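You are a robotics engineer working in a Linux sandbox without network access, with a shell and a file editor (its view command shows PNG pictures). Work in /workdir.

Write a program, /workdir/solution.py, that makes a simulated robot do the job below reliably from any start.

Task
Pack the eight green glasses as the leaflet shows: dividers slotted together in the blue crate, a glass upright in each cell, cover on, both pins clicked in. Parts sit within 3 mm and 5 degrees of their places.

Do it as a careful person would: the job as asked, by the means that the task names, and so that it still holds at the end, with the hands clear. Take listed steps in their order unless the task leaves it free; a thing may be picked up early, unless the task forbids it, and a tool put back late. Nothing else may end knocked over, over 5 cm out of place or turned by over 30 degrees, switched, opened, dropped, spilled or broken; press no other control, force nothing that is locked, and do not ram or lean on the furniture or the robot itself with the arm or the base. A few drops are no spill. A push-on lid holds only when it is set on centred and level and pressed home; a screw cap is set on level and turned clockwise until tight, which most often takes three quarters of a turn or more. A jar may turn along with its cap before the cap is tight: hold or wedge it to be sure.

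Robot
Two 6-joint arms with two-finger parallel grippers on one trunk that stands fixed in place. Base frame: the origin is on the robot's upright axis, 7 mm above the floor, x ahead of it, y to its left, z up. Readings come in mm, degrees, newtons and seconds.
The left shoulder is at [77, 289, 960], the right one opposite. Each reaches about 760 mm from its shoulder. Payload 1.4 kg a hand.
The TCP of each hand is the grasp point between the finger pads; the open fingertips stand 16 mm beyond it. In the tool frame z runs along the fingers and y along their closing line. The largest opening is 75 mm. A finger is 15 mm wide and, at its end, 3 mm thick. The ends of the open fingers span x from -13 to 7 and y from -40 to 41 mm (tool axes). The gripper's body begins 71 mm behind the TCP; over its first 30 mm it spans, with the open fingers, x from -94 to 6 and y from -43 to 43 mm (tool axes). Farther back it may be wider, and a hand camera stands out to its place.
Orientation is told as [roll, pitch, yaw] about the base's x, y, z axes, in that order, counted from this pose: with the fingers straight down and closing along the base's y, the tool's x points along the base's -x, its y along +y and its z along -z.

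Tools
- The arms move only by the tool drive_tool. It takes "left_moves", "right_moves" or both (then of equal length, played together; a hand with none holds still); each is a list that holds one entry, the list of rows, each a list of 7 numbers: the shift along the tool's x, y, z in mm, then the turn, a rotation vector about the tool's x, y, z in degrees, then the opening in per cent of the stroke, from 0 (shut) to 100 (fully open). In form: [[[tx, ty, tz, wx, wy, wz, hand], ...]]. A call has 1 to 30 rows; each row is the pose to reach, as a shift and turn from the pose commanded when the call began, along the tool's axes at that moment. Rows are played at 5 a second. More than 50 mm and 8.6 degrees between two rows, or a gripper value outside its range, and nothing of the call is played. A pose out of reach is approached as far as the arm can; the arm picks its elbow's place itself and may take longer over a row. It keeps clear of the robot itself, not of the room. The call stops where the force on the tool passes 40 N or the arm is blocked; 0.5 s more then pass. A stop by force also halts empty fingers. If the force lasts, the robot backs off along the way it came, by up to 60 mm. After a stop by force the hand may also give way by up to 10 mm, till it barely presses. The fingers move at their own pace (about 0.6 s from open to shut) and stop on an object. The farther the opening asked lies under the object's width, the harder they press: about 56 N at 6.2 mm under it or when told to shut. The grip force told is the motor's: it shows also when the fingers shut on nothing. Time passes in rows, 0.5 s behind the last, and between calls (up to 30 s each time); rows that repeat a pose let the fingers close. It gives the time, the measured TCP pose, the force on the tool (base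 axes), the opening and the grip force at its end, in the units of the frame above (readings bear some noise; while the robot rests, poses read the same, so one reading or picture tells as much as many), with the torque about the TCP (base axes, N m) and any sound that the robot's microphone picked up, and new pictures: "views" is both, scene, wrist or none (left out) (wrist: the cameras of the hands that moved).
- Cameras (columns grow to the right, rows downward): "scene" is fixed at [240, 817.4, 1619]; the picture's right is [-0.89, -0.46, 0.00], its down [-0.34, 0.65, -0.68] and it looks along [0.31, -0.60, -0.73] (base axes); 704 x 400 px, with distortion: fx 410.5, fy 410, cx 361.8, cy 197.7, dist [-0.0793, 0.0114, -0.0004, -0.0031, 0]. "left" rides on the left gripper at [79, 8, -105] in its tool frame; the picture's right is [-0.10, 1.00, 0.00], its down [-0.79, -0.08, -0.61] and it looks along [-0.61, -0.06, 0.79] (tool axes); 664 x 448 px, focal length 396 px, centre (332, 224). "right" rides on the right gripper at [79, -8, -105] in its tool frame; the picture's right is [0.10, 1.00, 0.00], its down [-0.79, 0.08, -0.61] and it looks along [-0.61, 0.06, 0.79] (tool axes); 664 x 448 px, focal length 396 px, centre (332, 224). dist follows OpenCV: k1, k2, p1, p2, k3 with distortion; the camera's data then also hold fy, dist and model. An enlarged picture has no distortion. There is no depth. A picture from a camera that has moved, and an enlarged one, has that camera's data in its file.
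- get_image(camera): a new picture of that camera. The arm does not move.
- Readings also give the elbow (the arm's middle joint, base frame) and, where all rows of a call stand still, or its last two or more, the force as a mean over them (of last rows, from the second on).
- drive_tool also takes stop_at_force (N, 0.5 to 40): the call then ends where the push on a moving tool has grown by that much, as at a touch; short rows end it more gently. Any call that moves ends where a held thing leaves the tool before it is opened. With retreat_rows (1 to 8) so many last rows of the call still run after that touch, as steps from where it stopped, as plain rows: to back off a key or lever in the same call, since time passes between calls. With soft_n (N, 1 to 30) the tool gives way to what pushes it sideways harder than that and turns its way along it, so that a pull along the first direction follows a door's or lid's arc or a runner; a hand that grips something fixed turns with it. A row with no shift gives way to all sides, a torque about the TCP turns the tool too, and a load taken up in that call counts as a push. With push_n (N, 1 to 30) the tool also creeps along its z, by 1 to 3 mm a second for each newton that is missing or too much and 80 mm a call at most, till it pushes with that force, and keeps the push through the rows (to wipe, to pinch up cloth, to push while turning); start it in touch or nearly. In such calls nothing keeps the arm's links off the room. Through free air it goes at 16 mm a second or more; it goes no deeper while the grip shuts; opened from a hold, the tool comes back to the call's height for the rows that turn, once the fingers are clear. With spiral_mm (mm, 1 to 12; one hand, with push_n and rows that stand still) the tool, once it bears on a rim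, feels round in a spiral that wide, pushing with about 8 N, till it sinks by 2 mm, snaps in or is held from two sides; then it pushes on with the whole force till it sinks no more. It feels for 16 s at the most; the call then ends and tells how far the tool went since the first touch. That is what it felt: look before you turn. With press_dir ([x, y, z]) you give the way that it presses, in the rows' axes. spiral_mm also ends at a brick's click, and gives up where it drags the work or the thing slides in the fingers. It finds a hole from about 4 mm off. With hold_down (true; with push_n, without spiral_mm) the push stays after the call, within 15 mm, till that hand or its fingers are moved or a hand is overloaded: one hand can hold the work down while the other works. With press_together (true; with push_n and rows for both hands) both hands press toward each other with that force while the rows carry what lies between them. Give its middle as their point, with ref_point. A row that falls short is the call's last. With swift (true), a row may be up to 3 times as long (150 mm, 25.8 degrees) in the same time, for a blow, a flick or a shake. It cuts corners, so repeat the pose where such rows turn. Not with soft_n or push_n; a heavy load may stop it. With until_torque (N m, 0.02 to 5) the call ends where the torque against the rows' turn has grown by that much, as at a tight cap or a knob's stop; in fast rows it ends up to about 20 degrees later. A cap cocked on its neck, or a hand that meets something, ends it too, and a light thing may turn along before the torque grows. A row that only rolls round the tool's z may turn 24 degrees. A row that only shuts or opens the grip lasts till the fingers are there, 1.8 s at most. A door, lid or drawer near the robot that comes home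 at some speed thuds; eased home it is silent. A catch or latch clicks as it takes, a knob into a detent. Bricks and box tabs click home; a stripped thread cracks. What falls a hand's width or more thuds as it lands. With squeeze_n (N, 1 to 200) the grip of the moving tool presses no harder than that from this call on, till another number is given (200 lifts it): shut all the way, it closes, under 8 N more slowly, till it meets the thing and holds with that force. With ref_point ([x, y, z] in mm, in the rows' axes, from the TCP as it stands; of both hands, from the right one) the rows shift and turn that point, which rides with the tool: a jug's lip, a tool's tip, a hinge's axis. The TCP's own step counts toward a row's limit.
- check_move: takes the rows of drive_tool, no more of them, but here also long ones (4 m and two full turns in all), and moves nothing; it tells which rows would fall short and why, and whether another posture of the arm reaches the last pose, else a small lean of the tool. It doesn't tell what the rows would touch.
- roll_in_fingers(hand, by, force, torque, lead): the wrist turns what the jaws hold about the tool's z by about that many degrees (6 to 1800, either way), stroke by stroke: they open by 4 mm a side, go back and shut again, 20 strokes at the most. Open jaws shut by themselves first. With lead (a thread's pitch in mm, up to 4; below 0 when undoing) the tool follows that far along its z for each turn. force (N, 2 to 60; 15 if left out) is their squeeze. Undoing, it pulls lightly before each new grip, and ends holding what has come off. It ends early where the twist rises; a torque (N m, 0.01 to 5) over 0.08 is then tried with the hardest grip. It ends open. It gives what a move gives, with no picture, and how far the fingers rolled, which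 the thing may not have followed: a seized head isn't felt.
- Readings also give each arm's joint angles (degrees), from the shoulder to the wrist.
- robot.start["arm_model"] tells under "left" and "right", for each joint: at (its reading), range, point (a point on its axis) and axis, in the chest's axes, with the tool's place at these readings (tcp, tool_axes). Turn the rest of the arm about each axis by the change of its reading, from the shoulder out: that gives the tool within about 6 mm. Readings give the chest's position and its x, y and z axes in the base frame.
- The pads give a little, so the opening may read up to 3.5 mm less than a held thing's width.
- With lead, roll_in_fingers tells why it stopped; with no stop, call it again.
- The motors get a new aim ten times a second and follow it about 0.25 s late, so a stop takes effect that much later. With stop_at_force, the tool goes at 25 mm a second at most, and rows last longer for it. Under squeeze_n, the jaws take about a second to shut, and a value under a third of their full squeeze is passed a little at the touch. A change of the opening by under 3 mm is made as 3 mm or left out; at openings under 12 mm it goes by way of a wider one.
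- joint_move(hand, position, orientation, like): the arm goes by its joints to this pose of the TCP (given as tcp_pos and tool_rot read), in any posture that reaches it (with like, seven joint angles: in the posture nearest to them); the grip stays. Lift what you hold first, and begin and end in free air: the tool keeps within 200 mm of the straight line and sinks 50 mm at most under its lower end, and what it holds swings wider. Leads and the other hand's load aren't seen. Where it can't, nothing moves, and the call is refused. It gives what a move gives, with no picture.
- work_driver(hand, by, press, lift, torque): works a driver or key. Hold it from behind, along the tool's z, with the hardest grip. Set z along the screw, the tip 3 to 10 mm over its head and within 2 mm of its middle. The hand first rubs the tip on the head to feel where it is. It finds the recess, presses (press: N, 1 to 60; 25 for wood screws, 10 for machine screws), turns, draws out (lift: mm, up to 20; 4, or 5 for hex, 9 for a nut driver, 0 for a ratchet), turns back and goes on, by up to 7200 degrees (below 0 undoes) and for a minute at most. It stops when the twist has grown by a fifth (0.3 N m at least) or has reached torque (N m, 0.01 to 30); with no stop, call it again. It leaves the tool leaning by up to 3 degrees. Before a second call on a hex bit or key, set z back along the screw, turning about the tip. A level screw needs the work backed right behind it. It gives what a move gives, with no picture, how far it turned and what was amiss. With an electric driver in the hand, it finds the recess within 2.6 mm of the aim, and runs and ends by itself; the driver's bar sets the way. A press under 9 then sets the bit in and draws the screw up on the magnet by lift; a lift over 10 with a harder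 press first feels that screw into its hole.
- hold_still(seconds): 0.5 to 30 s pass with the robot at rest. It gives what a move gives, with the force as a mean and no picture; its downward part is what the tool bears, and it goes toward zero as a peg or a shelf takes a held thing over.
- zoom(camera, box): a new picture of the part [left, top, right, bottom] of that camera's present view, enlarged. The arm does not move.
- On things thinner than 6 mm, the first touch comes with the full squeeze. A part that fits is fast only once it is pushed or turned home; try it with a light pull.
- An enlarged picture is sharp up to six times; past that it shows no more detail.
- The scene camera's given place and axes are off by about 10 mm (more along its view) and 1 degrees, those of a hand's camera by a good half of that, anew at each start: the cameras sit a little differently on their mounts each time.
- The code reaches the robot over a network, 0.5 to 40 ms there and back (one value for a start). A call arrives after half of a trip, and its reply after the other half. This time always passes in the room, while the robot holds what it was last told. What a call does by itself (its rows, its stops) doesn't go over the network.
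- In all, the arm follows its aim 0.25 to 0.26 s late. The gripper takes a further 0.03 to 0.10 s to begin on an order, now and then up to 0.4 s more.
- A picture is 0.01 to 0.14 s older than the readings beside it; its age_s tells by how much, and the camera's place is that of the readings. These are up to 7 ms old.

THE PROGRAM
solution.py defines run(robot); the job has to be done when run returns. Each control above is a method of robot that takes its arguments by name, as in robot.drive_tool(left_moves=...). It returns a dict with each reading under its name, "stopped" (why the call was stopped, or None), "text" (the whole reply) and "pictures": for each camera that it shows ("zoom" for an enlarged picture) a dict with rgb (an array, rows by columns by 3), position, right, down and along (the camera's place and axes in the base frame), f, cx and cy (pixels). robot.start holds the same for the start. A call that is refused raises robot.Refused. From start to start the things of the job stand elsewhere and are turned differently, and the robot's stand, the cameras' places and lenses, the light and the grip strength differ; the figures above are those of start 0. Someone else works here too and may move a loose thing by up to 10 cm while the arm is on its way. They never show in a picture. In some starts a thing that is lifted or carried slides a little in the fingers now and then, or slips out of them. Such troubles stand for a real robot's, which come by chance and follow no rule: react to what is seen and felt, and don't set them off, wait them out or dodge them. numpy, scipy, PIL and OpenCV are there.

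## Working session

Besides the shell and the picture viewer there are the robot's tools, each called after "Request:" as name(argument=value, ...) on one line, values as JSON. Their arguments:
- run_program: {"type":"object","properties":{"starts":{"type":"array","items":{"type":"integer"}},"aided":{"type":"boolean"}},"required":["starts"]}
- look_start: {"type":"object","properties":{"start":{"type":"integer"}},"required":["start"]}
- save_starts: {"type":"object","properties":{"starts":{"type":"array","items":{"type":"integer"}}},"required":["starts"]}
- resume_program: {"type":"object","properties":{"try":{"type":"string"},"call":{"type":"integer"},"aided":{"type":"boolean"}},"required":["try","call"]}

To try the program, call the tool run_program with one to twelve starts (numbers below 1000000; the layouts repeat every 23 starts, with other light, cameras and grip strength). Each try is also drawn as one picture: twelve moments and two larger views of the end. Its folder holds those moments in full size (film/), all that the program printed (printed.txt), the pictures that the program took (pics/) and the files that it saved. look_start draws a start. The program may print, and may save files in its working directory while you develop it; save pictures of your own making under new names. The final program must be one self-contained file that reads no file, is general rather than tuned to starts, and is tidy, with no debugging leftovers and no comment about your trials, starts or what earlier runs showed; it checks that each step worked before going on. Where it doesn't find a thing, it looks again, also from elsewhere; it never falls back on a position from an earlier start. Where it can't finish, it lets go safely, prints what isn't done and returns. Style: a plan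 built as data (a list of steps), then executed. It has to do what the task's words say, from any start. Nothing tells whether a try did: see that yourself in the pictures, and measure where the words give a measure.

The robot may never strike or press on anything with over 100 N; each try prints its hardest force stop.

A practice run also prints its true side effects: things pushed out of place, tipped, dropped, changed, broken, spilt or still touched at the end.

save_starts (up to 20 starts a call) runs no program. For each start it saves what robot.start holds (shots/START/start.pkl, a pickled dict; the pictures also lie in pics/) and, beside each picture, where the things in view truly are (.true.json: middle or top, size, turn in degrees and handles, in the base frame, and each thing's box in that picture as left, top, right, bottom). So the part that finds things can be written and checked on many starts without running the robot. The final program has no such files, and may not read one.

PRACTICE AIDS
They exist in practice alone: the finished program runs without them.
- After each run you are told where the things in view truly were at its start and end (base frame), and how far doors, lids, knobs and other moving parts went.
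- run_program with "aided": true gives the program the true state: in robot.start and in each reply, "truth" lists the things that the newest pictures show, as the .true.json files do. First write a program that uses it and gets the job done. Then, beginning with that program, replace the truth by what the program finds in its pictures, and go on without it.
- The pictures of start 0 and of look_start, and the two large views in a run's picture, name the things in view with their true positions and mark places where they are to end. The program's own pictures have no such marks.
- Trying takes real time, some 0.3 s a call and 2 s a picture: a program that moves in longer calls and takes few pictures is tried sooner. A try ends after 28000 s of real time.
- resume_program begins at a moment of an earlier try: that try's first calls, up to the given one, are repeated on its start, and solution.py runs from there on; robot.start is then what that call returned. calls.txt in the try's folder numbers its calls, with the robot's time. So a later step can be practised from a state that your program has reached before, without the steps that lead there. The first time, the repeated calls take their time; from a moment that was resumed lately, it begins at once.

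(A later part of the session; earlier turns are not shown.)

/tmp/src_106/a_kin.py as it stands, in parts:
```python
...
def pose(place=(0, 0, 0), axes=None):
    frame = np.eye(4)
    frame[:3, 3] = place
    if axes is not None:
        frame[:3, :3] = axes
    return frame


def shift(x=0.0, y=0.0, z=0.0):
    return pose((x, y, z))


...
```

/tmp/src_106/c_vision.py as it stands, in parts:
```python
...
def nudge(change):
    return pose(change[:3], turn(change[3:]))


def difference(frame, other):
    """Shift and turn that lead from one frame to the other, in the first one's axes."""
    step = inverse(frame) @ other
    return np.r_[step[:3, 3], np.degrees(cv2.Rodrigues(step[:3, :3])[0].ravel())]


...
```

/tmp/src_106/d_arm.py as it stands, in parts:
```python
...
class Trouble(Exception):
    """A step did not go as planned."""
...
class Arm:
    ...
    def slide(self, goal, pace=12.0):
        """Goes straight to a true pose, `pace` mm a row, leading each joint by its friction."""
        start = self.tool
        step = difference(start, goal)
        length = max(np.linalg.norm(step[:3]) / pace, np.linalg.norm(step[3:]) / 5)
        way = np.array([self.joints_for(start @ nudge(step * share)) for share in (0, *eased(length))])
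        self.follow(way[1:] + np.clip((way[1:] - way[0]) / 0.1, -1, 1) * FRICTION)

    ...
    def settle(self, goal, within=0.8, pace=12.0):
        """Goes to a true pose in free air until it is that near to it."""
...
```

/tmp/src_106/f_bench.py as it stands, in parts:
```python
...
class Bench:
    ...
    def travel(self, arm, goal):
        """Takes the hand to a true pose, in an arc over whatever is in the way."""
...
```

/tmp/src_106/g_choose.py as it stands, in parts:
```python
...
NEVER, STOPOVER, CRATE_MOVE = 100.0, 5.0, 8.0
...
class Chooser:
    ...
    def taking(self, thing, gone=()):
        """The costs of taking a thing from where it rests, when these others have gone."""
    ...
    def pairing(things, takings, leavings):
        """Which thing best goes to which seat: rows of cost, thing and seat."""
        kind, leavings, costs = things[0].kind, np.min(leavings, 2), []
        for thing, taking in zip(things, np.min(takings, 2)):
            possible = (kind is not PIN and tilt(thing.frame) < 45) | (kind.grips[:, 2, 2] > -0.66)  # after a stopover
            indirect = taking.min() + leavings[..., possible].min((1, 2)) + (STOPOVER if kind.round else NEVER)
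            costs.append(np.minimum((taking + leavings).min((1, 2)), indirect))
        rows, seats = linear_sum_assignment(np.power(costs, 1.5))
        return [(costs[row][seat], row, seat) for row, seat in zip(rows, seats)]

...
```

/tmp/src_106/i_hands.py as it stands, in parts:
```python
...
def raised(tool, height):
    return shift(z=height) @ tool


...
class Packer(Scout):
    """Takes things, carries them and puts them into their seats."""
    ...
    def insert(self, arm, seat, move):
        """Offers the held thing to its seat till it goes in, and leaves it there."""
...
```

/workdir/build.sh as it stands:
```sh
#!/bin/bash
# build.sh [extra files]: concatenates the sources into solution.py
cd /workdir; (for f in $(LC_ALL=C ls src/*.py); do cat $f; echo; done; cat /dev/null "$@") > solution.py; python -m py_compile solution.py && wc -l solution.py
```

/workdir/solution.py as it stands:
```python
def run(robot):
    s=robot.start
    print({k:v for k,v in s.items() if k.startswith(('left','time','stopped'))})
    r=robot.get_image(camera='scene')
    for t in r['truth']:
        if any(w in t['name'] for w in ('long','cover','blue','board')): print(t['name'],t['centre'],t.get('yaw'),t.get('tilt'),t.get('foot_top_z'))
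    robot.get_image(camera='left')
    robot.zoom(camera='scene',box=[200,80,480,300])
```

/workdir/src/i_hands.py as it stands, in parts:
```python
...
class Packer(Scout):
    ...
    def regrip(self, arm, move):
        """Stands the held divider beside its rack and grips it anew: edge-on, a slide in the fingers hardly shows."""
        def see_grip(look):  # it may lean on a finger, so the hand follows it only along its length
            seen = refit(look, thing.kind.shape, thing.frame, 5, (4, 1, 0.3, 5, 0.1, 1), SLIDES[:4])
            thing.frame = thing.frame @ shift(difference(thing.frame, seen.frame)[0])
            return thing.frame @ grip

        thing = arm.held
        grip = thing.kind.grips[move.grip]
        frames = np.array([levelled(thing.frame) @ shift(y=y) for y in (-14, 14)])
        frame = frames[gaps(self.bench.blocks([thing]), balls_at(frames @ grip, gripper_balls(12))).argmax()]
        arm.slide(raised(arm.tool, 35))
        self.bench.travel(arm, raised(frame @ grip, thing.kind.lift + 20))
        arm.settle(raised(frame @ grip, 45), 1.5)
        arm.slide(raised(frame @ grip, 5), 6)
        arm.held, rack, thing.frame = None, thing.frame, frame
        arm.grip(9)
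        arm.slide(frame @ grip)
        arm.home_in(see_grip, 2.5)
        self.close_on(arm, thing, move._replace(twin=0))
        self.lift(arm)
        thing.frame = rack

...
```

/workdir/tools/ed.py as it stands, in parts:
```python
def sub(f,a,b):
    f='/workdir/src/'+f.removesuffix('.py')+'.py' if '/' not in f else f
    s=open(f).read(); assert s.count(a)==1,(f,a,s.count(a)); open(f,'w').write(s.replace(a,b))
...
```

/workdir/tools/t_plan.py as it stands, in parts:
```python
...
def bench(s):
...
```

Request:
resume_program(try="107_start325", call=126, aided=true)

```text
start 325: the program ran to its end; ended at 202 s after 3 calls; force stops 0; side effects: divider long is still touched; picture: runs/109_start325/film.png
truly, at the start (base frame, mm): blue glass crate middle [387.0, 21.0, 766.0], turned 82.0 degrees; long divider middle [383.0, 392.0, 771.0], turned 7.0 degrees; short divider middle [453.0, 442.0, 771.0], turned 7.0 degrees; short divider middle [304.0, 425.0, 771.0], turned 7.0 degrees; short divider middle [374.0, 475.0, 771.0], turned 7.0 degrees; green dessert glass middle [551.0, -202.0, 784.0], turned -85.0 degrees; green dessert glass middle [576.0, -269.0, 784.0], turned 175.0 degrees; green dessert glass middle [619.0, -353.0, 781.0], turned -62.0 degrees; green dessert glass middle [471.0, -209.0, 784.0], turned -85.0 degrees; green dessert glass middle [477.0, -288.0, 784.0], turned -85.0 degrees; green dessert glass middle [484.0, -368.0, 784.0], turned -85.0 degrees; green dessert glass middle [391.0, -215.0, 784.0], turned -85.0 degrees; green dessert glass middle [358.0, -302.0, 784.0], turned -29.0 degrees; clear crate cover middle [394.0, 296.0, 784.0], turned 7.0 degrees; red locking pin middle [550.0,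 -349.0, 761.0], turned 12.0 degrees; red locking pin middle [348.0, -406.0, 761.0], turned -136.0 degrees
truly, at the end (base frame, mm): blue glass crate middle [387.0, 21.0, 766.0], turned 82.0 degrees; long divider middle [391.0, 13.0, 845.0], turned -99.0 degrees; short divider middle [453.0, 442.0, 771.0], turned 7.0 degrees; short divider middle [304.0, 425.0, 771.0], turned 7.0 degrees; short divider middle [374.0, 475.0, 771.0], turned 7.0 degrees; green dessert glass middle [551.0, -202.0, 784.0], turned -85.0 degrees; green dessert glass middle [576.0, -269.0, 784.0], turned 175.0 degrees; green dessert glass middle [619.0, -353.0, 781.0], turned -62.0 degrees; green dessert glass middle [471.0, -209.0, 784.0], turned -85.0 degrees; green dessert glass middle [477.0, -288.0, 784.0], turned -85.0 degrees; green dessert glass middle [484.0, -368.0, 784.0], turned -85.0 degrees; green dessert glass middle [391.0, -215.0, 784.0], turned -85.0 degrees; green dessert glass middle [358.0, -302.0, 784.0], turned -29.0 degrees; clear crate cover middle [394.0, 296.0, 784.0], turned 7.0 degrees; red locking pin middle [550.0, -349.0, 761.0], turned 12.0 degrees; red locking pin middle [348.0, -406.0, 761.0], turned -136.0 degrees
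{'stopped': None, 'time_s': 202.3, 'left_tcp_pos': [383.5, -21.5, 872.7], 'left_tool_rot': [6.0, -5.0, -97.4], 'left_ft_force': [-0.7, 0.5, 0.2], 'left_wrist_torque': [0.0, -0.02, 0.01], 'left_gripper_width': 2.1, 'left_gripper_force': 50.7, 'left_joint angles': [49.0, 43.6, 0.0, 68.5, 60.1, 90.2, -48.1], 'left_elbow': [192.2, 147.1, 1150.9], "left joints allow a turn about the tool's z of": [70.0, -170.0]}
blue glass crate [387.0, 21.0, 766.0] 82.0 0 [743.0, 789.0]
long divider [391.0, 13.0, 845.0] -99.0 10 [803.0, 886.0]
clear crate cover [394.0, 296.0, 784.0] 7.0 0 [751.0, 816.0]
```

Request:
resume_program(try="107_start325", call=127, aided=true)

```text
start 325: the program ran to its end; ended at 207 s after 3 calls; force stops 0; side effects: divider long is still touched; crate cover is still touched; picture: runs/110_start325/film.png
truly, at the start (base frame, mm): blue glass crate middle [387.0, 21.0, 766.0], turned 82.0 degrees; long divider middle [383.0, 392.0, 771.0], turned 7.0 degrees; short divider middle [453.0, 442.0, 771.0], turned 7.0 degrees; short divider middle [304.0, 425.0, 771.0], turned 7.0 degrees; short divider middle [374.0, 475.0, 771.0], turned 7.0 degrees; green dessert glass middle [551.0, -202.0, 784.0], turned -85.0 degrees; green dessert glass middle [576.0, -269.0, 784.0], turned 175.0 degrees; green dessert glass middle [619.0, -353.0, 781.0], turned -62.0 degrees; green dessert glass middle [471.0, -209.0, 784.0], turned -85.0 degrees; green dessert glass middle [477.0, -288.0, 784.0], turned -85.0 degrees; green dessert glass middle [484.0, -368.0, 784.0], turned -85.0 degrees; green dessert glass middle [391.0, -215.0, 784.0], turned -85.0 degrees; green dessert glass middle [358.0, -302.0, 784.0], turned -29.0 degrees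; clear crate cover middle [394.0, 296.0, 784.0], turned 7.0 degrees; red locking pin middle [550.0, -349.0, 761.0], turned 12.0 degrees; red locking pin middle [348.0, -406.0, 761.0], turned -136.0 degrees
truly, at the end (base frame, mm): blue glass crate middle [387.0, 21.0, 766.0], turned 82.0 degrees; long divider middle [379.0, 398.0, 863.0], turned 8.0 degrees; short divider middle [453.0, 442.0, 771.0], turned 7.0 degrees; short divider middle [304.0, 425.0, 771.0], turned 7.0 degrees; short divider middle [374.0, 475.0, 771.0], turned 7.0 degrees; green dessert glass middle [551.0, -202.0, 784.0], turned -85.0 degrees; green dessert glass middle [576.0, -269.0, 784.0], turned 175.0 degrees; green dessert glass middle [619.0, -353.0, 781.0], turned -62.0 degrees; green dessert glass middle [471.0, -209.0, 784.0], turned -85.0 degrees; green dessert glass middle [477.0, -288.0, 784.0], turned -85.0 degrees; green dessert glass middle [484.0, -368.0, 784.0], turned -85.0 degrees; green dessert glass middle [391.0, -215.0, 784.0], turned -85.0 degrees; green dessert glass middle [358.0, -302.0, 784.0], turned -29.0 degrees; clear crate cover middle [378.0, 383.0, 830.0], turned 7.0 degrees; red locking pin middle [550.0, -349.0, 761.0], turned 12.0 degrees; red locking pin middle [348.0, -406.0, 761.0], turned -136.0 degrees
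{'stopped': None, 'time_s': 206.5, 'left_tcp_pos': [403.2, 406.7, 884.3], 'left_tool_rot': [0.0, -6.4, 8.4], 'left_ft_force': [0.8, 0.3, 6.5], 'left_wrist_torque': [-0.17, 0.25, 0.1], 'left_gripper_width': 2.1, 'left_gripper_force': 50.7, 'left_joint angles': [-16.7, 25.5, 0.0, 94.4, 53.7, 89.1, -8.2], 'left_elbow': [188.2, 338.1, 1197.9], "left joints allow a turn about the tool's z of": [110.0, -130.0]}
blue glass crate [387.0, 21.0, 766.0] 82.0 0 [743.0, 789.0]
long divider [379.0, 397.0, 863.0] 8.0 9 [825.0, 901.0]
clear crate cover [378.0, 383.0, 830.0] 7.0 88 [762.0, 897.0]
divider board [387.0, 362.0, 753.0] -83.0 0 [743.0, 763.0]
```

```bash
cd /workdir && cat tools/ed.py; cat exp/e_regrip.py; cat tools/lib.py | head -70; sed -n 1,130p src/a_kin.py | sed -n 70,130p; grep -n "def divider_shape" -A32 src/b_shapes.py; grep -n "def refit" -B2 -A22 src/c_vision.py
```

```text
def sub(f,a,b):
    f='/workdir/src/'+f.removesuffix('.py')+'.py' if '/' not in f else f
    s=open(f).read(); assert s.count(a)==1,(f,a,s.count(a)); open(f,'w').write(s.replace(a,b))
def between(f,a,z,b):
    f='/workdir/src/'+f.removesuffix('.py')+'.py' if '/' not in f else f
    s=open(f).read(); assert s.count(a)==1,(f,a,s.count(a)); i=s.index(a); j=s.index(z,i+1) if z else len(s); open(f,'w').write(s[:i]+b+s[j:])
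_ins=Packer.insert
def _insert(self,arm,seat,move):
    if arm.held.kind in (LONG,SHORT) and not self.bench.strays(arm.held.kind): self.regrip(arm,move)
    return _ins(self,arm,seat,move)
Packer.insert=_insert
import sys,pickle,json,glob,os,time
os.environ.setdefault('OMP_NUM_THREADS','1'); os.environ.setdefault('OPENBLAS_NUM_THREADS','1')
sys.path.insert(0,'/workdir/tools')
for _f in sorted(glob.glob(os.environ.get('SRC','/workdir/src')+'/*.py')): exec(compile(open(_f).read(),_f,'exec'))
from PIL import Image
from mont import mont
np.set_printoptions(precision=2,suppress=True,linewidth=200)
def load(run):
    log=pickle.load(open(run+'/log.pkl','rb')); out=[]; last={}
    F={c:sorted(glob.glob(f'{run}/pics/*_{c}.png'),key=lambda f:int(os.path.basename(f).split('_')[0])) for c in ('left','right','scene','zoom')}
    for i,(name,kw,r) in enumerate(log):
        if 'left_tcp_pos' in r or 'right_tcp_pos' in r: last={**last,**r}
        for c,p in (r.get('pictures') or {}).items():
            f=F[c].pop(0) if F[c] else ''
            out.append(dict(i=i,cam=c,of=kw.get('camera',c),file=f,p=p,state=last,truth=r.get('truth')))
    return log,out
def rgb(d): return np.array(Image.open(d['file']).convert('RGB'))
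def camT(p):
    U,_,V=np.linalg.svd(np.array([p['right'],p['down'],p['along']]).T); return pose(p['position'],U@V)
def draw(pic,items,z=1,box=None,clear=False,text=None):
    im=np.clip(as_float(pic),0,255).astype(np.uint8)
    if clear: im=np.where(pic.clear[...,None]>0,im,im//2+np.uint8([60,0,60]))
    l,t,r,b=box or (0,0,664,448)
    v=cv2.resize(im[t:b,l:r],None,fx=z,fy=z,interpolation=cv2.INTER_CUBIC)
    for k,(shape,T) in enumerate(items):
        e=shape(apply(inverse(T),pic.eye[:3,3])); X=apply(T,e.points)
        for u in pic.project(X):
            x,y=((u-[l,t]+.5)*z-.5).round().astype(int)
            if 0<=x<v.shape[1] and 0<=y<v.shape[0]: v[y:y+2,x:x+2]=(255,0,255) if e.cue[0]!=RED else (0,255,255)
    if text: cv2.putText(v,text,(4,14),0,.5,(255,255,0),1)
    return Image.fromarray(v)
def drawfit(pic,shape,T,size=(664,448),reach=2.5,text=None,pad=12):
    e=shape(apply(inverse(T),pic.eye[:3,3]));X=apply(T,e.points);vis=pic.sees(X);U=pic.project(X)[vis]
    if not len(U): U=pic.project(X)
    lo=np.maximum(U.min(0)-pad,0);hi=np.minimum(U.max(0)+pad,[664,448]);z=min(np.array(size)/np.maximum(hi-lo,10))
    v=cv2.warpAffine(np.clip(as_float(pic),0,255).astype(np.uint8),np.array([[z,0,-lo[0]*z],[0,z,-lo[1]*z]]),size,flags=cv2.INTER_CUBIC)
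    s=seek_edges(pic,shape,T,reach);good=set()
    if s: er,_=misfit(pic,T,*s[:3]);good={tuple(x) for x in s[0][abs(er)<.4*reach]}
    for u,x in zip(U,e.points[vis]):
        a,b=((u-lo)*z).round().astype(int);v[max(b-1,0):b+1,max(a-1,0):a+1]=(0,255,0) if tuple(x) in good else (255,0,255)
    if text: cv2.putText(v,text,(4,14),0,.45,(255,255,0),1)
    return Image.fromarray(v)
class Run:
    def __init__(s,run):
        s.run=run if '/' in run else sorted(glob.glob(f'runs/*_start{run}'))[-1]; s.D=pickle.load(open(s.run+'/dev.pkl','rb')); s.P=s.D['pics']
        F={c:sorted(glob.glob(f'{s.run}/pics/*_{c}.png'),key=lambda f:int(os.path.basename(f).split('_')[0])) for c in ('left','right','zoom')}
        for c in F:
            mine=[d for d in s.P if d['cam']==c]
            fs=F[c][len(F[c])-len(mine):] if len(F[c])>=len(mine) else F[c][(c!='zoom'):]
            for d,f in zip(mine,fs): d['file']=f
    def pic(s,k):
        d=s.P[k]; p=Picture(dict(rgb=rgb(d),f=d['f'],cx=d['c'][0]+.5,cy=d['c'][1]+.5),d['eye'],d['gains']); p.clear=cv2.imdecode(d['clear'],0); p.d=d; p.k=k; return p
    def marks(s,n): return [(s.pic(k),T) for m,k,T in s.D['marks'] if m==n]
def plane(p,T,o,a,b,ra,rb,z,step=5):
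    A,Bv=np.meshgrid(np.arange(*ra,1/z),np.arange(rb[1],rb[0],-1/z)); X=np.array(o)+A[...,None]*np.array(a)+Bv[...,None]*np.array(b)
    v=np.clip(sample(as_float(p),p.project(apply(T,X)),cv2.INTER_CUBIC),0,255).astype(np.uint8)
    for x in range(-(-int(ra[0])//step)*step,int(ra[1]),step):
        i=int(round((x-ra[0])*z))
        if x%(2*step)==0: cv2.putText(v,str(x),(i-10,10),0,.35,(0,255,255),1)
        for y in range(-(-int(rb[0])//step)*step,int(rb[1]),step):
            j=int(round((rb[1]-y)*z)); v[j:j+2,i:i+2]=(255,0,255)
            if y%(2*step)==0: cv2.putText(v,str(y),(0,j+4),0,.35,(0,255,255),1)
    return Image.fromarray(v)
def mapview(B,pics,extra=()):
    G=FINE; acc=np.zeros(G.xy.shape[:2]+(3,)); w=np.zeros(G.xy.shape[:2])
    for p in pics:
        for c in range(3): f,s=G.flatten(p,as_float(p)[...,c],B.table); acc[...,c]+=f
        w+=s
    im=np.ascontiguousarray(np.clip(acc/np.maximum(w,1e-3)[...,None],0,255).astype(np.uint8))
    cs,_=cv2.findContours(cv2.resize((B.bare>0).astype(np.uint8),im.shape[1::-1]),cv2.RETR_LIST,cv2.CHAIN_APPROX_NONE); cv2.drawContours(im,cs,-1,(0,255,0),1)

# ---------------------------------------------------------------- kinematics
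# Joints, in degrees: bearing, shoulder, elbow, wrist pitch, wrist yaw, roll.

HANDS = ('left', 'right')
ARM_FOOT = {'left': np.array([60.0, 300.0, 960.0]), 'right': np.array([60.0, -300.0, 960.0])}
SHOULDER, UPPER_ARM, FOREARM, WRIST, TOOL_SIDE, TOOL_LENGTH = 20.0, 264.0, 252.24, 74.0, 44.0, 166.3
ELBOW_BEND = 13.76
JOINT_LOW = np.array([-148.0, -88.0, 2.0, -88.0, -88.0, -118.0])
JOINT_HIGH = np.array([148.0, 118.0, 175.0, 88.0, 88.0, 118.0])


def nearest_hand(point):
    return 'left' if point[1] > 0 else 'right'


def chain(hand, q):
    """Tool pose, a point on each joint's axis and the axes themselves."""
    a, s, e, p, w, r = np.radians(q)
    out = np.array([math.cos(a), math.sin(a), 0.0])
    side = np.array([-out[1], out[0], 0.0])

    def link(angle):
        return out * math.sin(angle) + UP * math.cos(angle)

    shoulder = ARM_FOOT[hand] + SHOULDER * out
    elbow = shoulder + UPPER_ARM * link(s)
    wrist = elbow + FOREARM * link(s + e - math.radians(ELBOW_BEND))
    along, across = link(s + e + p), link(s + e + p + math.pi / 2)
    palm = wrist + WRIST * along
    z = along * math.cos(w) - side * math.sin(w)
    y = side * math.cos(w) + along * math.sin(w)
    x, y = across * math.cos(r) + y * math.sin(r), y * math.cos(r) - across * math.sin(r)
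    tool = pose(palm + TOOL_SIDE * x + TOOL_LENGTH * z, np.array([x, y, z]).T)
    return (tool, np.array([ARM_FOOT[hand], shoulder, elbow, wrist, palm, palm]),
            np.array([UP, side, side, side, across, z]))


def forward(hand, q):
    return chain(hand, q)[0]


def backward(hand, tools, offsets=np.zeros(6)):
    """Joints for one or many tool poses, and the room (degrees) left to the nearest limit."""
    x, y, z, place = (tools[..., :3, k] for k in range(4))
    palm = place - TOOL_SIDE * x - TOOL_LENGTH * z - ARM_FOOT[hand]
    a = np.arctan2(palm[..., 1], palm[..., 0])
    c, s = np.cos(a), np.sin(a)
    pitch = np.arctan2(z[..., 0] * c + z[..., 1] * s, z[..., 2]) % (2 * np.pi)
    w = np.arcsin(np.clip(z[..., 0] * s - z[..., 1] * c, -1, 1))
    r = np.arctan2(x[..., 1] * c - x[..., 0] * s, y[..., 1] * c - y[..., 0] * s)
    out = np.hypot(palm[..., 0], palm[..., 1]) - SHOULDER - WRIST * np.sin(pitch)
    high = palm[..., 2] - WRIST * np.cos(pitch)
    cosine = (out ** 2 + high ** 2 - UPPER_ARM ** 2 - FOREARM ** 2) / (2 * UPPER_ARM * FOREARM)
    bend = np.arccos(np.clip(cosine, -1, 1))
    shoulder = np.arctan2(out, high) - np.arctan2(FOREARM * np.sin(bend), UPPER_ARM + FOREARM * np.cos(bend))
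    elbow = bend + math.radians(ELBOW_BEND)
    q = np.degrees(np.stack([a, shoulder, elbow, pitch - shoulder - elbow, w, r], -1)) - offsets
    room = np.minimum(q - JOINT_LOW, JOINT_HIGH - q).min(-1)
    stretch = np.where(cosine < 1, np.degrees(bend), (1 - cosine) * 100) - offsets[2] - 12.0
    return q, np.minimum(room, stretch)
201:def divider_shape(half, slots, slots_up):
202-    edge = [(half, 36), (half - 2, 40)]
203-    for x in slots:
204-        edge += [(x + 3.8, 40), (x + 1.8, 36), (x + 1.8, 19.5), (x - 1.8, 19.5), (x - 1.8, 36), (x - 3.8, 40)]
205-    outline = [(2 - half, 0), (half - 2, 0), (half, 2)] + edge + [(2 - half, 40), (-half, 36), (-half, 2)]
206-    if slots_up:
207-        return Plate(outline, 1.5, YELLOW)
208-    creases = mirrored(line((half, -0.9, 38), (half, 0.9, 38), (-1, 0, 1), BRIGHT, 0.42), 0)
209-    return together([Plate([(-x, DIVIDER_HEIGHT - z) for x, z in outline], 1.5, YELLOW),
210-                     lambda eye: keep(creases, creases.points[:, 0] * eye[0] > half ** 2)])
211-
212-
213-def divider_top(half):
214-    """The lit upper face, which is what shows of a divider in the crate."""
215-    edges = mirrored(line((8, 1.5, DIVIDER_HEIGHT), (half - 6, 1.5, DIVIDER_HEIGHT), (0, -1, 0), BRIGHT, 5), 0, 1)
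216-    edges = keep(edges, abs(edges.points[:, 0] % PITCH - PITCH / 2) < 26)
217-    return lambda eye: edges
218-
219-
220-def cover_shape():
221-    top = mirrored(join([line((0, 64.9, 39.4), (132, 64.9, 39.4), (0, -1, 0), BRIGHT),
222-                         line((132.8, 0, 39.4), (132.8, 64, 39.4), (-1, 0, 0), BRIGHT)]), 0, 1)
223-    tabs = mirrored(join([line((165.2, 0, TAB), (165.2, TAB_WIDTH - 1, TAB), UP, ANY, 3),
224-                          line((COVER_LENGTH + 2, TAB_WIDTH, TAB), (164, TAB_WIDTH, TAB), UP, ANY)]), 0, 1)
225-    holes = mirrored(circle(np.array([HOLE, 0, TAB]), 5.05, 1, BRIGHT, 16), 0)
226-    blocks = np.array([box(HANDLE_LENGTH, 7, COVER_HEIGHT, HANDLE_TOP), box(COVER_LENGTH, COVER_WIDTH, 0, 40)])
227-    return together([rounded(Boxy(top, blocks[:1]), 1.3), Boxy(join([tabs, holes]), blocks),
228-                     rounded(Plate([(-32, 44), (32, 44), (32, 62), (-32, 62)], 4, DARK), 2.9)])
229-
230-
231-def holder_shape():
232-    length, width, height = HOLDER_SIZE
233-    top = mirrored(join([line((0, width, height), (length - 2, width, height), UP, ANY),
168-
169-
170:def refit(picture, shape, guess, slack, freedom, jumps=(), margin=0.06):
171-    """Fits a shape whose edges may be `slack` mm from the guess; a jump away from it has to gain by the margin."""
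172-    reach = max(slack * picture.scale(guess[:3, 3]), 4)
173-    reaches = np.geomspace(reach, 2.5, 2 + int(2 * math.log(reach / 2.5)))
174-    first = fit([picture], shape, guess, freedom, reaches)
175-    others = [fit([picture], shape, guess @ jump, freedom, reaches) for jump in jumps if first.share < 0.97 - margin]
176-    better = [other for other in others if other.share > first.share + margin and other.count > first.count]
177-    return max(better, key=lambda found: found.share, default=first)
```

```bash
cd /workdir && python3 - <<'E'
import sys; sys.path.insert(0,'tools')
from ed import *
sub('i_hands',"""        arm.slide(raised(arm.tool, 35))
        self.bench.travel(arm, raised(frame @ grip, thing.kind.lift + 20))
        arm.settle(raised(frame @ grip, 45), 1.5)
        arm.slide(raised(frame @ grip, 5), 6)
""","""        arm.slide(raised(arm.tool, 70))  # if it has turned in the fingers, one end hangs low
        self.bench.travel(arm, raised(frame @ grip, thing.kind.lift + 50))
        arm.settle(raised(frame @ grip, 45), 1.5)
        arm.slide(raised(frame @ grip, 5), 6)
        if np.linalg.norm(difference(arm.tool, frame @ grip)[:3]) > 20:
            raise Trouble(f'the {thing.kind.name} does not come to stand beside its rack')
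""")
sub('g_choose',"leavings[..., possible].min((1, 2)) + (STOPOVER if kind.round else NEVER)","leavings.min((1, 2), where=possible, initial=NEVER) + (STOPOVER if kind.round else NEVER)")
E
grep -n "indirect" -B3 -A3 src/g_choose.py; awk 'length>130' src/*.py
cat > exp/e_off.py <<'E'
# grips the long divider 7 mm off and stays blind to that until it has been regripped
BLIND=dict(on=False,done=set())
_close=Packer.close_on
def _close_on(self,arm,thing,move):
    first=thing.kind in (LONG,SHORT) and thing.kind not in BLIND['done']
    if first:
        BLIND['done'].add(thing.kind)
        d=7*(1 if int(thing.frame[0,3])%2 else -1)
        arm.settle(pose(thing.frame[:3,0]*d)@arm.tool,0.8); thing.frame=thing.frame@shift(d); say('NOTE off by',d)
    _close(self,arm,thing,move); BLIND['on']=first
Packer.close_on=_close_on
_seeh=Packer.see_held
def _see_held(self,arm,picture):
    h,g=arm.hold,arm.grasp; _seeh(self,arm,picture)
    if BLIND['on']:
        arm.hold=g@nudge(difference(g,arm.hold)*[0,1,0,1,0,1]); arm.grasp=g
Packer.see_held=_see_held
PLAN[4:]=PLAN[-1:]
E
```

```text
92-        kind, leavings, costs = things[0].kind, np.min(leavings, 2), []
93-        for thing, taking in zip(things, np.min(takings, 2)):
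94-            possible = (kind is not PIN and tilt(thing.frame) < 45) | (kind.grips[:, 2, 2] > -0.66)  # after a stopover
95:            indirect = taking.min() + leavings.min((1, 2), where=possible, initial=NEVER) + (STOPOVER if kind.round else NEVER)
96:            costs.append(np.minimum((taking + leavings).min((1, 2)), indirect))
97-        rows, seats = linear_sum_assignment(np.power(costs, 1.5))
98-        return [(costs[row][seat], row, seat) for row, seat in zip(rows, seats)]
99-
```

```bash
cd /workdir && python3 - <<'E'
import sys; sys.path.insert(0,'tools')
from ed import *
sub('g_choose',"""            indirect = taking.min() + leavings.min((1, 2), where=possible, initial=NEVER) + (STOPOVER if kind.round else NEVER)
""","""            onward = leavings.min((1, 2), where=possible, initial=3 * NEVER)
            indirect = taking.min() + onward + (STOPOVER if kind.round else NEVER)
""")
E
diff -r /tmp/src_106 src; cat exp/e_off.py; ./build.sh exp/dev.py exp/e_off.py
```

```text
diff -r /tmp/src_106/g_choose.py src/g_choose.py
95c95,96
<             indirect = taking.min() + leavings[..., possible].min((1, 2)) + (STOPOVER if kind.round else NEVER)
---
>             onward = leavings.min((1, 2), where=possible, initial=3 * NEVER)
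>             indirect = taking.min() + onward + (STOPOVER if kind.round else NEVER)
diff -r /tmp/src_106/i_hands.py src/i_hands.py
112,113c112,113
<         arm.slide(raised(arm.tool, 35))
<         self.bench.travel(arm, raised(frame @ grip, thing.kind.lift + 20))
---
>         arm.slide(raised(arm.tool, 70))  # if it has turned in the fingers, one end hangs low
>         self.bench.travel(arm, raised(frame @ grip, thing.kind.lift + 50))
115a116,117
>         if np.linalg.norm(difference(arm.tool, frame @ grip)[:3]) > 20:
>             raise Trouble(f'the {thing.kind.name} does not come to stand beside its rack')
# grips the long divider 7 mm off and stays blind to that until it has been regripped
BLIND=dict(on=False,done=set())
_close=Packer.close_on
def _close_on(self,arm,thing,move):
    first=thing.kind in (LONG,SHORT) and thing.kind not in BLIND['done']
    if first:
        BLIND['done'].add(thing.kind)
        d=7*(1 if int(thing.frame[0,3])%2 else -1)
        arm.settle(pose(thing.frame[:3,0]*d)@arm.tool,0.8); thing.frame=thing.frame@shift(d); say('NOTE off by',d)
    _close(self,arm,thing,move); BLIND['on']=first
Packer.close_on=_close_on
_seeh=Packer.see_held
def _see_held(self,arm,picture):
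    h,g=arm.hold,arm.grasp; _seeh(self,arm,picture)
    if BLIND['on']:
        arm.hold=g@nudge(difference(g,arm.hold)*[0,1,0,1,0,1]); arm.grasp=g
Packer.see_held=_see_held
PLAN[4:]=PLAN[-1:]
2574 solution.py
```

Request:
run_program(starts=[325,323,326,328,331,332,333,334], aided=true)

```text
start 325: the program ran to its end; ended at 407 s after 289 calls; force stops 0; side effects: none; picture: runs/111_start325/film.png
truly, at the start (base frame, mm): blue glass crate middle [387.0, 21.0, 766.0], turned 82.0 degrees; long divider middle [383.0, 392.0, 771.0], turned 7.0 degrees; short divider middle [453.0, 442.0, 771.0], turned 7.0 degrees; short divider middle [304.0, 425.0, 771.0], turned 7.0 degrees; short divider middle [374.0, 475.0, 771.0], turned 7.0 degrees; green dessert glass middle [551.0, -202.0, 784.0], turned -85.0 degrees; green dessert glass middle [576.0, -269.0, 784.0], turned 175.0 degrees; green dessert glass middle [619.0, -353.0, 781.0], turned -62.0 degrees; green dessert glass middle [471.0, -209.0, 784.0], turned -85.0 degrees; green dessert glass middle [477.0, -288.0, 784.0], turned -85.0 degrees; green dessert glass middle [484.0, -368.0, 784.0], turned -85.0 degrees; green dessert glass middle [391.0, -215.0, 784.0], turned -85.0 degrees; green dessert glass middle [358.0, -302.0, 784.0], turned -29.0 degrees; clear crate cover middle [394.0, 296.0, 784.0], turned 7.0 degrees; red locking pin middle [550.0, -349.0, 761.0], turned 12.0 degrees; red locking pin middle [348.0, -406.0, 761.0], turned -136.0 degrees
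truly, at the end (base frame, mm): blue glass crate middle [387.0, 21.0, 766.0], turned 82.0 degrees; long divider middle [386.0, 21.0, 767.0], turned -98.0 degrees; short divider middle [387.0, 22.0, 767.0], turned -8.0 degrees; short divider middle [396.0, 85.0, 767.0], turned -8.0 degrees; short divider middle [377.0, -42.0, 767.0], turned -9.0 degrees; green dessert glass middle [551.0, -202.0, 784.0], turned -85.0 degrees; green dessert glass middle [576.0, -269.0, 784.0], turned 175.0 degrees; green dessert glass middle [619.0, -353.0, 781.0], turned -62.0 degrees; green dessert glass middle [471.0, -209.0, 784.0], turned -85.0 degrees; green dessert glass middle [477.0, -288.0, 784.0], turned -85.0 degrees; green dessert glass middle [484.0, -368.0, 784.0], turned -85.0 degrees; green dessert glass middle [391.0, -215.0, 784.0], turned -85.0 degrees; green dessert glass middle [358.0, -302.0, 784.0], turned -29.0 degrees; clear crate cover middle [394.0, 296.0, 784.0], turned 7.0 degrees; red locking pin middle [550.0, -349.0, 761.0], turned 12.0 degrees; red locking pin middle [348.0, -406.0, 761.0], turned -136.0 degrees

start 323: the program ran to its end; ended at 500 s after 343 calls; force stops 0; side effects: none; picture: runs/111_start323/film.png
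truly, at the start (base frame, mm): blue glass crate middle [477.0, -85.0, 758.0], turned 0.0 degrees; long divider middle [543.0, 263.0, 763.0], turned -7.0 degrees; short divider middle [622.0, 296.0, 763.0], turned -7.0 degrees; short divider middle [473.0, 313.0, 763.0], turned -7.0 degrees; short divider middle [553.0, 346.0, 763.0], turned -7.0 degrees; green dessert glass middle [560.0, -362.0, 776.0], turned -97.0 degrees; green dessert glass middle [584.0, -269.0, 768.0], turned 145.0 degrees; green dessert glass middle [536.0, -539.0, 776.0], turned 131.0 degrees; green dessert glass middle [461.0, -257.0, 768.0], turned 115.0 degrees; green dessert glass middle [482.0, -379.0, 776.0], turned -119.0 degrees; green dessert glass middle [451.0, -517.0, 776.0], turned -2.0 degrees; green dessert glass middle [401.0, -343.0, 776.0], turned -97.0 degrees; green dessert glass middle [392.0, -423.0, 776.0], turned -97.0 degrees; clear crate cover middle [517.0, 118.0, 775.0], turned 5.0 degrees; red locking pin middle [316.0, -344.0, 746.0], turned 169.0 degrees; glass board middle [457.0, -430.0, 747.0], turned -97.0 degrees
truly, at the end (base frame, mm): blue glass crate middle [417.0, -143.0, 758.0], turned 49.0 degrees; long divider middle [417.0, -143.0, 759.0], turned 49.0 degrees; short divider middle [375.0, -191.0, 759.0], turned -41.0 degrees; short divider middle [418.0, -144.0, 759.0], turned -42.0 degrees; short divider middle [460.0, -95.0, 759.0], turned -41.0 degrees; green dessert glass middle [560.0, -362.0, 776.0], turned -97.0 degrees; green dessert glass middle [584.0, -269.0, 768.0], turned 145.0 degrees; green dessert glass middle [536.0, -539.0, 776.0], turned 131.0 degrees; green dessert glass middle [461.0, -257.0, 768.0], turned 115.0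 degrees; green dessert glass middle [482.0, -379.0, 776.0], turned -119.0 degrees; green dessert glass middle [451.0, -517.0, 776.0], turned -2.0 degrees; green dessert glass middle [401.0, -343.0, 776.0], turned -97.0 degrees; green dessert glass middle [392.0, -423.0, 776.0], turned -97.0 degrees; clear crate cover middle [517.0, 118.0, 775.0], turned 5.0 degrees; red locking pin middle [316.0, -344.0, 746.0], turned 169.0 degrees; red locking pin middle [276.0, -366.0, 745.0], turned 137.0 degrees

start 326: the program ran to its end; ended at 476 s after 342 calls; force stops 0; side effects: none; picture: runs/111_start326/film.png
truly, at the start (base frame, mm): blue glass crate middle [397.0, 205.0, 767.0], turned 55.0 degrees; long divider middle [308.0, 545.0, 772.0], turned 14.0 degrees; short divider middle [370.0, 605.0, 772.0], turned 14.0 degrees; short divider middle [225.0, 568.0, 772.0], turned 14.0 degrees; short divider middle [287.0, 627.0, 772.0], turned 14.0 degrees; green dessert glass middle [562.0, -17.0, 785.0], turned -76.0 degrees; green dessert glass middle [582.0, -95.0, 785.0], turned -76.0 degrees; green dessert glass middle [632.0, -188.0, 785.0], turned 104.0 degrees; green dessert glass middle [482.0, 15.0, 782.0], turned -3.0 degrees; green dessert glass middle [504.0, -115.0, 785.0], turned -76.0 degrees; green dessert glass middle [524.0, -192.0, 785.0], turned -76.0 degrees; green dessert glass middle [327.0, -90.0, 781.0], turned -179.0 degrees; green dessert glass middle [385.0, -152.0, 785.0], turned -79.0 degrees; clear crate cover middle [332.0, 452.0, 784.0], turned 14.0 degrees; red locking pin middle [466.0, -207.0, 774.0], turned -76.0 degrees; red locking pin middle [405.0, -69.0, 761.0], turned 91.0 degrees
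truly, at the end (base frame, mm): blue glass crate middle [397.0, 205.0, 767.0], turned 55.0 degrees; long divider middle [397.0, 205.0, 768.0], turned 55.0 degrees; short divider middle [370.0, 605.0, 772.0], turned 14.0 degrees; short divider middle [399.0, 204.0, 790.0], turned -34.0 degrees; short divider middle [360.0, 153.0, 768.0], turned -35.0 degrees; green dessert glass middle [562.0, -17.0, 785.0], turned -76.0 degrees; green dessert glass middle [582.0, -95.0, 785.0], turned -76.0 degrees; green dessert glass middle [632.0, -188.0, 785.0], turned 104.0 degrees; green dessert glass middle [482.0, 15.0, 782.0], turned -3.0 degrees; green dessert glass middle [504.0, -115.0, 785.0], turned -76.0 degrees; green dessert glass middle [524.0, -192.0, 785.0], turned -76.0 degrees; green dessert glass middle [327.0, -90.0, 781.0], turned -179.0 degrees; green dessert glass middle [385.0, -152.0, 785.0], turned -79.0 degrees; clear crate cover middle [332.0, 453.0, 784.0], turned 14.0 degrees; red locking pin middle [466.0, -207.0, 774.0], turned -76.0 degrees; red locking pin middle [405.0, -69.0, 761.0], turned 91.0 degrees

start 328: the program ran to its end; ended at 530 s after 376 calls; force stops 0; side effects: none; picture: runs/111_start328/film.png
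truly, at the start (base frame, mm): blue glass crate middle [488.0, 59.0, 769.0], turned 176.0 degrees; long divider middle [562.0, 354.0, 774.0], turned -9.0 degrees; short divider middle [643.0, 384.0, 774.0], turned -9.0 degrees; short divider middle [494.0, 407.0, 774.0], turned -9.0 degrees; short divider middle [575.0, 437.0, 774.0], turned -9.0 degrees; green dessert glass middle [513.0, -258.0, 787.0], turned -103.0 degrees; green dessert glass middle [495.0, -336.0, 787.0], turned -103.0 degrees; green dessert glass middle [529.0, -424.0, 784.0], turned -90.0 degrees; green dessert glass middle [459.0, -181.0, 782.0], turned 174.0 degrees; green dessert glass middle [417.0, -319.0, 787.0], turned -103.0 degrees; green dessert glass middle [407.0, -409.0, 787.0], turned -80.0 degrees; green dessert glass middle [374.0, -203.0, 787.0], turned -100.0 degrees; green dessert glass middle [271.0, -225.0, 784.0], turned -52.0 degrees; clear crate cover middle [547.0, 259.0, 786.0], turned -9.0 degrees; red locking pin middle [343.0, -284.0, 763.0], turned -40.0 degrees; glass board middle [403.0, -315.0, 758.0], turned -103.0 degrees
truly, at the end (base frame, mm): blue glass crate middle [365.0, 12.0, 769.0], turned 84.0 degrees; long divider middle [365.0, 12.0, 770.0], turned -96.0 degrees; short divider middle [372.0, 76.0, 770.0], turned -6.0 degrees; short divider middle [359.0, -51.0, 770.0], turned -6.0 degrees; short divider middle [365.0, 12.0, 770.0], turned -6.0 degrees; green dessert glass middle [513.0, -258.0, 787.0], turned -103.0 degrees; green dessert glass middle [495.0, -336.0, 787.0], turned -103.0 degrees; green dessert glass middle [529.0, -424.0, 784.0], turned -90.0 degrees; green dessert glass middle [459.0, -181.0, 782.0], turned 174.0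 degrees; green dessert glass middle [417.0, -319.0, 787.0], turned -103.0 degrees; green dessert glass middle [407.0, -409.0, 787.0], turned -80.0 degrees; green dessert glass middle [374.0, -203.0, 787.0], turned -100.0 degrees; green dessert glass middle [271.0, -225.0, 784.0], turned -52.0 degrees; clear crate cover middle [547.0, 259.0, 786.0], turned -9.0 degrees; red locking pin middle [277.0, -336.0, 763.0], turned -107.0 degrees; red locking pin middle [343.0, -284.0, 763.0], turned -40.0 degrees

start 331: the program ran to its end; ended at 947 s after 679 calls; force stops 0; side effects: none; picture: runs/111_start331/film.png
truly, at the start (base frame, mm): blue glass crate middle [417.0, -93.0, 773.0], turned -143.0 degrees; long divider middle [504.0, 255.0, 778.0], turned -14.0 degrees; short divider middle [587.0, 278.0, 778.0], turned -14.0 degrees; short divider middle [441.0, 314.0, 778.0], turned -14.0 degrees; short divider middle [524.0, 337.0, 778.0], turned -14.0 degrees; green dessert glass middle [480.0, -365.0, 791.0], turned -106.0 degrees; green dessert glass middle [458.0, -442.0, 791.0], turned -106.0 degrees; green dessert glass middle [436.0, -519.0, 791.0], turned -106.0 degrees; green dessert glass middle [352.0, -334.0, 791.0], turned -34.0 degrees; green dessert glass middle [381.0, -420.0, 791.0], turned -106.0 degrees; green dessert glass middle [376.0, -490.0, 791.0], turned -103.0 degrees; green dessert glass middle [234.0, -397.0, 791.0], turned 160.0 degrees; green dessert glass middle [298.0, -444.0, 791.0], turned -179.0 degrees; clear crate cover middle [481.0, 162.0, 790.0], turned -14.0 degrees; red locking pin middle [155.0, -497.0, 759.0], turned -154.0 degrees; red locking pin middle [285.0, -320.0, 767.0],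 turned 0.0 degrees
truly, at the end (base frame, mm): blue glass crate middle [387.0, -85.0, 773.0], turned -102.0 degrees; long divider middle [387.0, -86.0, 774.0], turned -102.0 degrees; short divider middle [374.0, -148.0, 774.0], turned -12.0 degrees; short divider middle [401.0, -23.0, 774.0], turned -12.0 degrees; short divider middle [387.0, -86.0, 774.0], turned -12.0 degrees; green dessert glass middle [480.0, -365.0, 791.0], turned -106.0 degrees; green dessert glass middle [458.0, -442.0, 791.0], turned -106.0 degrees; green dessert glass middle [436.0, -519.0, 791.0], turned -106.0 degrees; green dessert glass middle [352.0, -334.0, 791.0], turned -34.0 degrees; green dessert glass middle [381.0, -420.0, 791.0], turned -106.0 degrees; green dessert glass middle [376.0, -490.0, 791.0], turned -103.0 degrees; green dessert glass middle [234.0, -397.0, 791.0], turned 160.0 degrees; green dessert glass middle [298.0, -444.0, 791.0], turned -179.0 degrees; clear crate cover middle [481.0, 162.0, 790.0], turned -14.0 degrees; red locking pin middle [155.0, -497.0, 759.0], turned -154.0 degrees; red locking pin middle [285.0, -320.0, 767.0], turned 0.0 degrees

start 332: the program ran to its end; ended at 396 s after 291 calls; force stops 0; side effects: none; picture: runs/111_start332/film.png
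truly, at the start (base frame, mm): blue glass crate middle [426.0, 0.0, 760.0], turned 93.0 degrees; long divider middle [392.0, 373.0, 765.0], turned 5.0 degrees; short divider middle [463.0, 422.0, 765.0], turned 5.0 degrees; short divider middle [313.0, 408.0, 765.0], turned 5.0 degrees; short divider middle [384.0, 457.0, 765.0], turned 5.0 degrees; green dessert glass middle [598.0, -220.0, 778.0], turned -45.0 degrees; green dessert glass middle [584.0, -299.0, 778.0], turned -82.0 degrees; green dessert glass middle [603.0, -384.0, 778.0], turned 93.0 degrees; green dessert glass middle [494.0, -230.0, 778.0], turned -82.0 degrees; green dessert glass middle [504.0, -309.0, 778.0], turned -82.0 degrees; green dessert glass middle [527.0, -410.0, 778.0], turned 51.0 degrees; green dessert glass middle [425.0, -287.0, 778.0], turned 10.0 degrees; green dessert glass middle [341.0, -315.0, 775.0], turned -136.0 degrees; clear crate cover middle [401.0, 277.0, 777.0], turned 5.0 degrees; red locking pin middle [456.0, -397.0, 767.0], turned -82.0 degrees; red locking pin middle [432.0, -344.0, 754.0], turned -63.0 degrees
truly, at the end (base frame, mm): blue glass crate middle [426.0, 0.0, 760.0], turned 93.0 degrees; long divider middle [426.0, 0.0, 761.0], turned -87.0 degrees; short divider middle [429.0, -63.0, 761.0], turned 2.0 degrees; short divider middle [423.0, 65.0, 761.0], turned 2.0 degrees; short divider middle [426.0, 0.0, 761.0], turned 2.0 degrees; green dessert glass middle [598.0, -220.0, 778.0], turned -45.0 degrees; green dessert glass middle [584.0, -299.0, 778.0], turned -82.0 degrees; green dessert glass middle [603.0, -384.0, 778.0], turned 93.0 degrees; green dessert glass middle [494.0, -230.0, 778.0], turned -82.0 degrees; green dessert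 glass middle [504.0, -309.0, 778.0], turned -82.0 degrees; green dessert glass middle [527.0, -410.0, 778.0], turned 51.0 degrees; green dessert glass middle [425.0, -287.0, 778.0], turned 10.0 degrees; green dessert glass middle [341.0, -315.0, 775.0], turned -136.0 degrees; clear crate cover middle [401.0, 277.0, 777.0], turned 5.0 degrees; red locking pin middle [456.0, -397.0, 767.0], turned -82.0 degrees; red locking pin middle [432.0, -344.0, 754.0], turned -63.0 degrees

start 333: the program ran to its end; ended at 469 s after 337 calls; force stops 0; side effects: none; picture: runs/111_start333/film.png
truly, at the start (base frame, mm): blue glass crate middle [513.0, 107.0, 755.0], turned 171.0 degrees; long divider middle [441.0, 444.0, 760.0], turned 16.0 degrees; short divider middle [501.0, 505.0, 760.0], turned 16.0 degrees; short divider middle [357.0, 463.0, 760.0], turned 16.0 degrees; short divider middle [418.0, 524.0, 760.0], turned 16.0 degrees; green dessert glass middle [597.0, -62.0, 765.0], turned -62.0 degrees; green dessert glass middle [683.0, -255.0, 773.0], turned -80.0 degrees; green dessert glass middle [727.0, -116.0, 769.0], turned -147.0 degrees; green dessert glass middle [594.0, -143.0, 773.0], turned -78.0 degrees; green dessert glass middle [611.0, -221.0, 773.0], turned -78.0 degrees; green dessert glass middle [457.0, -275.0, 771.0], turned 90.0 degrees; green dessert glass middle [456.0, -166.0, 773.0], turned 14.0 degrees; green dessert glass middle [532.0, -238.0, 773.0], turned -78.0 degrees; clear crate cover middle [468.0, 352.0, 772.0], turned 16.0 degrees; red locking pin middle [514.0, -143.0, 749.0], turned -23.0 degrees; red locking pin middle [469.0, -363.0, 741.0], turned -146.0 degrees
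truly, at the end (base frame, mm): blue glass crate middle [427.0, 62.0, 755.0], turned 102.0 degrees; long divider middle [427.0, 62.0, 756.0], turned -78.0 degrees; short divider middle [414.0, 124.0, 756.0], turned 12.0 degrees; short divider middle [427.0, 62.0, 756.0], turned 12.0 degrees; short divider middle [440.0, 0.0, 756.0], turned 12.0 degrees; green dessert glass middle [597.0, -62.0, 765.0], turned -62.0 degrees; green dessert glass middle [683.0, -255.0, 773.0], turned -80.0 degrees; green dessert glass middle [727.0, -116.0, 769.0], turned -147.0 degrees; green dessert glass middle [594.0, -143.0, 773.0], turned -78.0 degrees; green dessert glass middle [611.0, -221.0, 773.0], turned -78.0 degrees; green dessert glass middle [457.0, -275.0, 771.0], turned 90.0 degrees; green dessert glass middle [456.0, -166.0, 773.0], turned 14.0 degrees; green dessert glass middle [532.0, -238.0, 773.0], turned -78.0 degrees; clear crate cover middle [468.0, 352.0, 772.0], turned 16.0 degrees; red locking pin middle [514.0, -143.0, 749.0], turned -23.0 degrees; red locking pin middle [469.0, -363.0, 741.0], turned -146.0 degrees

start 334: the program ran to its end; ended at 418 s after 300 calls; force stops 0; side effects: none; picture: runs/111_start334/film.png
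truly, at the start (base frame, mm): blue glass crate middle [491.0, 45.0, 764.0], turned -96.0 degrees; long divider middle [516.0, 406.0, 769.0], turned -5.0 degrees; short divider middle [595.0, 441.0, 769.0], turned -5.0 degrees; short divider middle [445.0, 455.0, 769.0], turned -5.0 degrees; short divider middle [524.0, 490.0, 769.0], turned -5.0 degrees; green dessert glass middle [529.0, -191.0, 782.0], turned -40.0 degrees; green dessert glass middle [501.0, -287.0, 782.0], turned -97.0 degrees; green dessert glass middle [512.0, -366.0, 782.0], turned 43.0 degrees; green dessert glass middle [431.0, -197.0, 782.0], turned -97.0 degrees; green dessert glass middle [422.0, -277.0, 782.0], turned -97.0 degrees; green dessert glass middle [412.0, -356.0, 782.0], turned -97.0 degrees; green dessert glass middle [322.0, -149.0, 782.0], turned 35.0 degrees; green dessert glass middle [323.0, -286.0, 782.0], turned -62.0 degrees; clear crate cover middle [507.0, 311.0, 782.0], turned -5.0 degrees; red locking pin middle [352.0, -349.0, 771.0], turned -97.0 degrees; red locking pin middle [264.0, -354.0, 759.0], turned -115.0 degrees
truly, at the end (base frame, mm): blue glass crate middle [491.0, 45.0, 764.0], turned -96.0 degrees; long divider middle [491.0, 45.0, 765.0], turned -96.0 degrees; short divider middle [485.0, -18.0, 765.0], turned -6.0 degrees; short divider middle [498.0, 109.0, 765.0], turned -6.0 degrees; short divider middle [491.0, 45.0, 765.0], turned -6.0 degrees; green dessert glass middle [529.0, -191.0, 782.0], turned -40.0 degrees; green dessert glass middle [501.0, -287.0, 782.0], turned -97.0 degrees; green dessert glass middle [512.0, -366.0, 782.0], turned 43.0 degrees; green dessert glass middle [431.0, -197.0, 782.0], turned -97.0 degrees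; green dessert glass middle [422.0, -277.0, 782.0], turned -97.0 degrees; green dessert glass middle [412.0, -356.0, 782.0], turned -97.0 degrees; green dessert glass middle [322.0, -149.0, 782.0], turned 35.0 degrees; green dessert glass middle [323.0, -286.0, 782.0], turned -62.0 degrees; clear crate cover middle [538.0, 313.0, 782.0], turned -5.0 degrees; red locking pin middle [352.0, -349.0, 771.0], turned -97.0 degrees; red locking pin middle [264.0, -354.0, 759.0], turned -115.0 degrees
```

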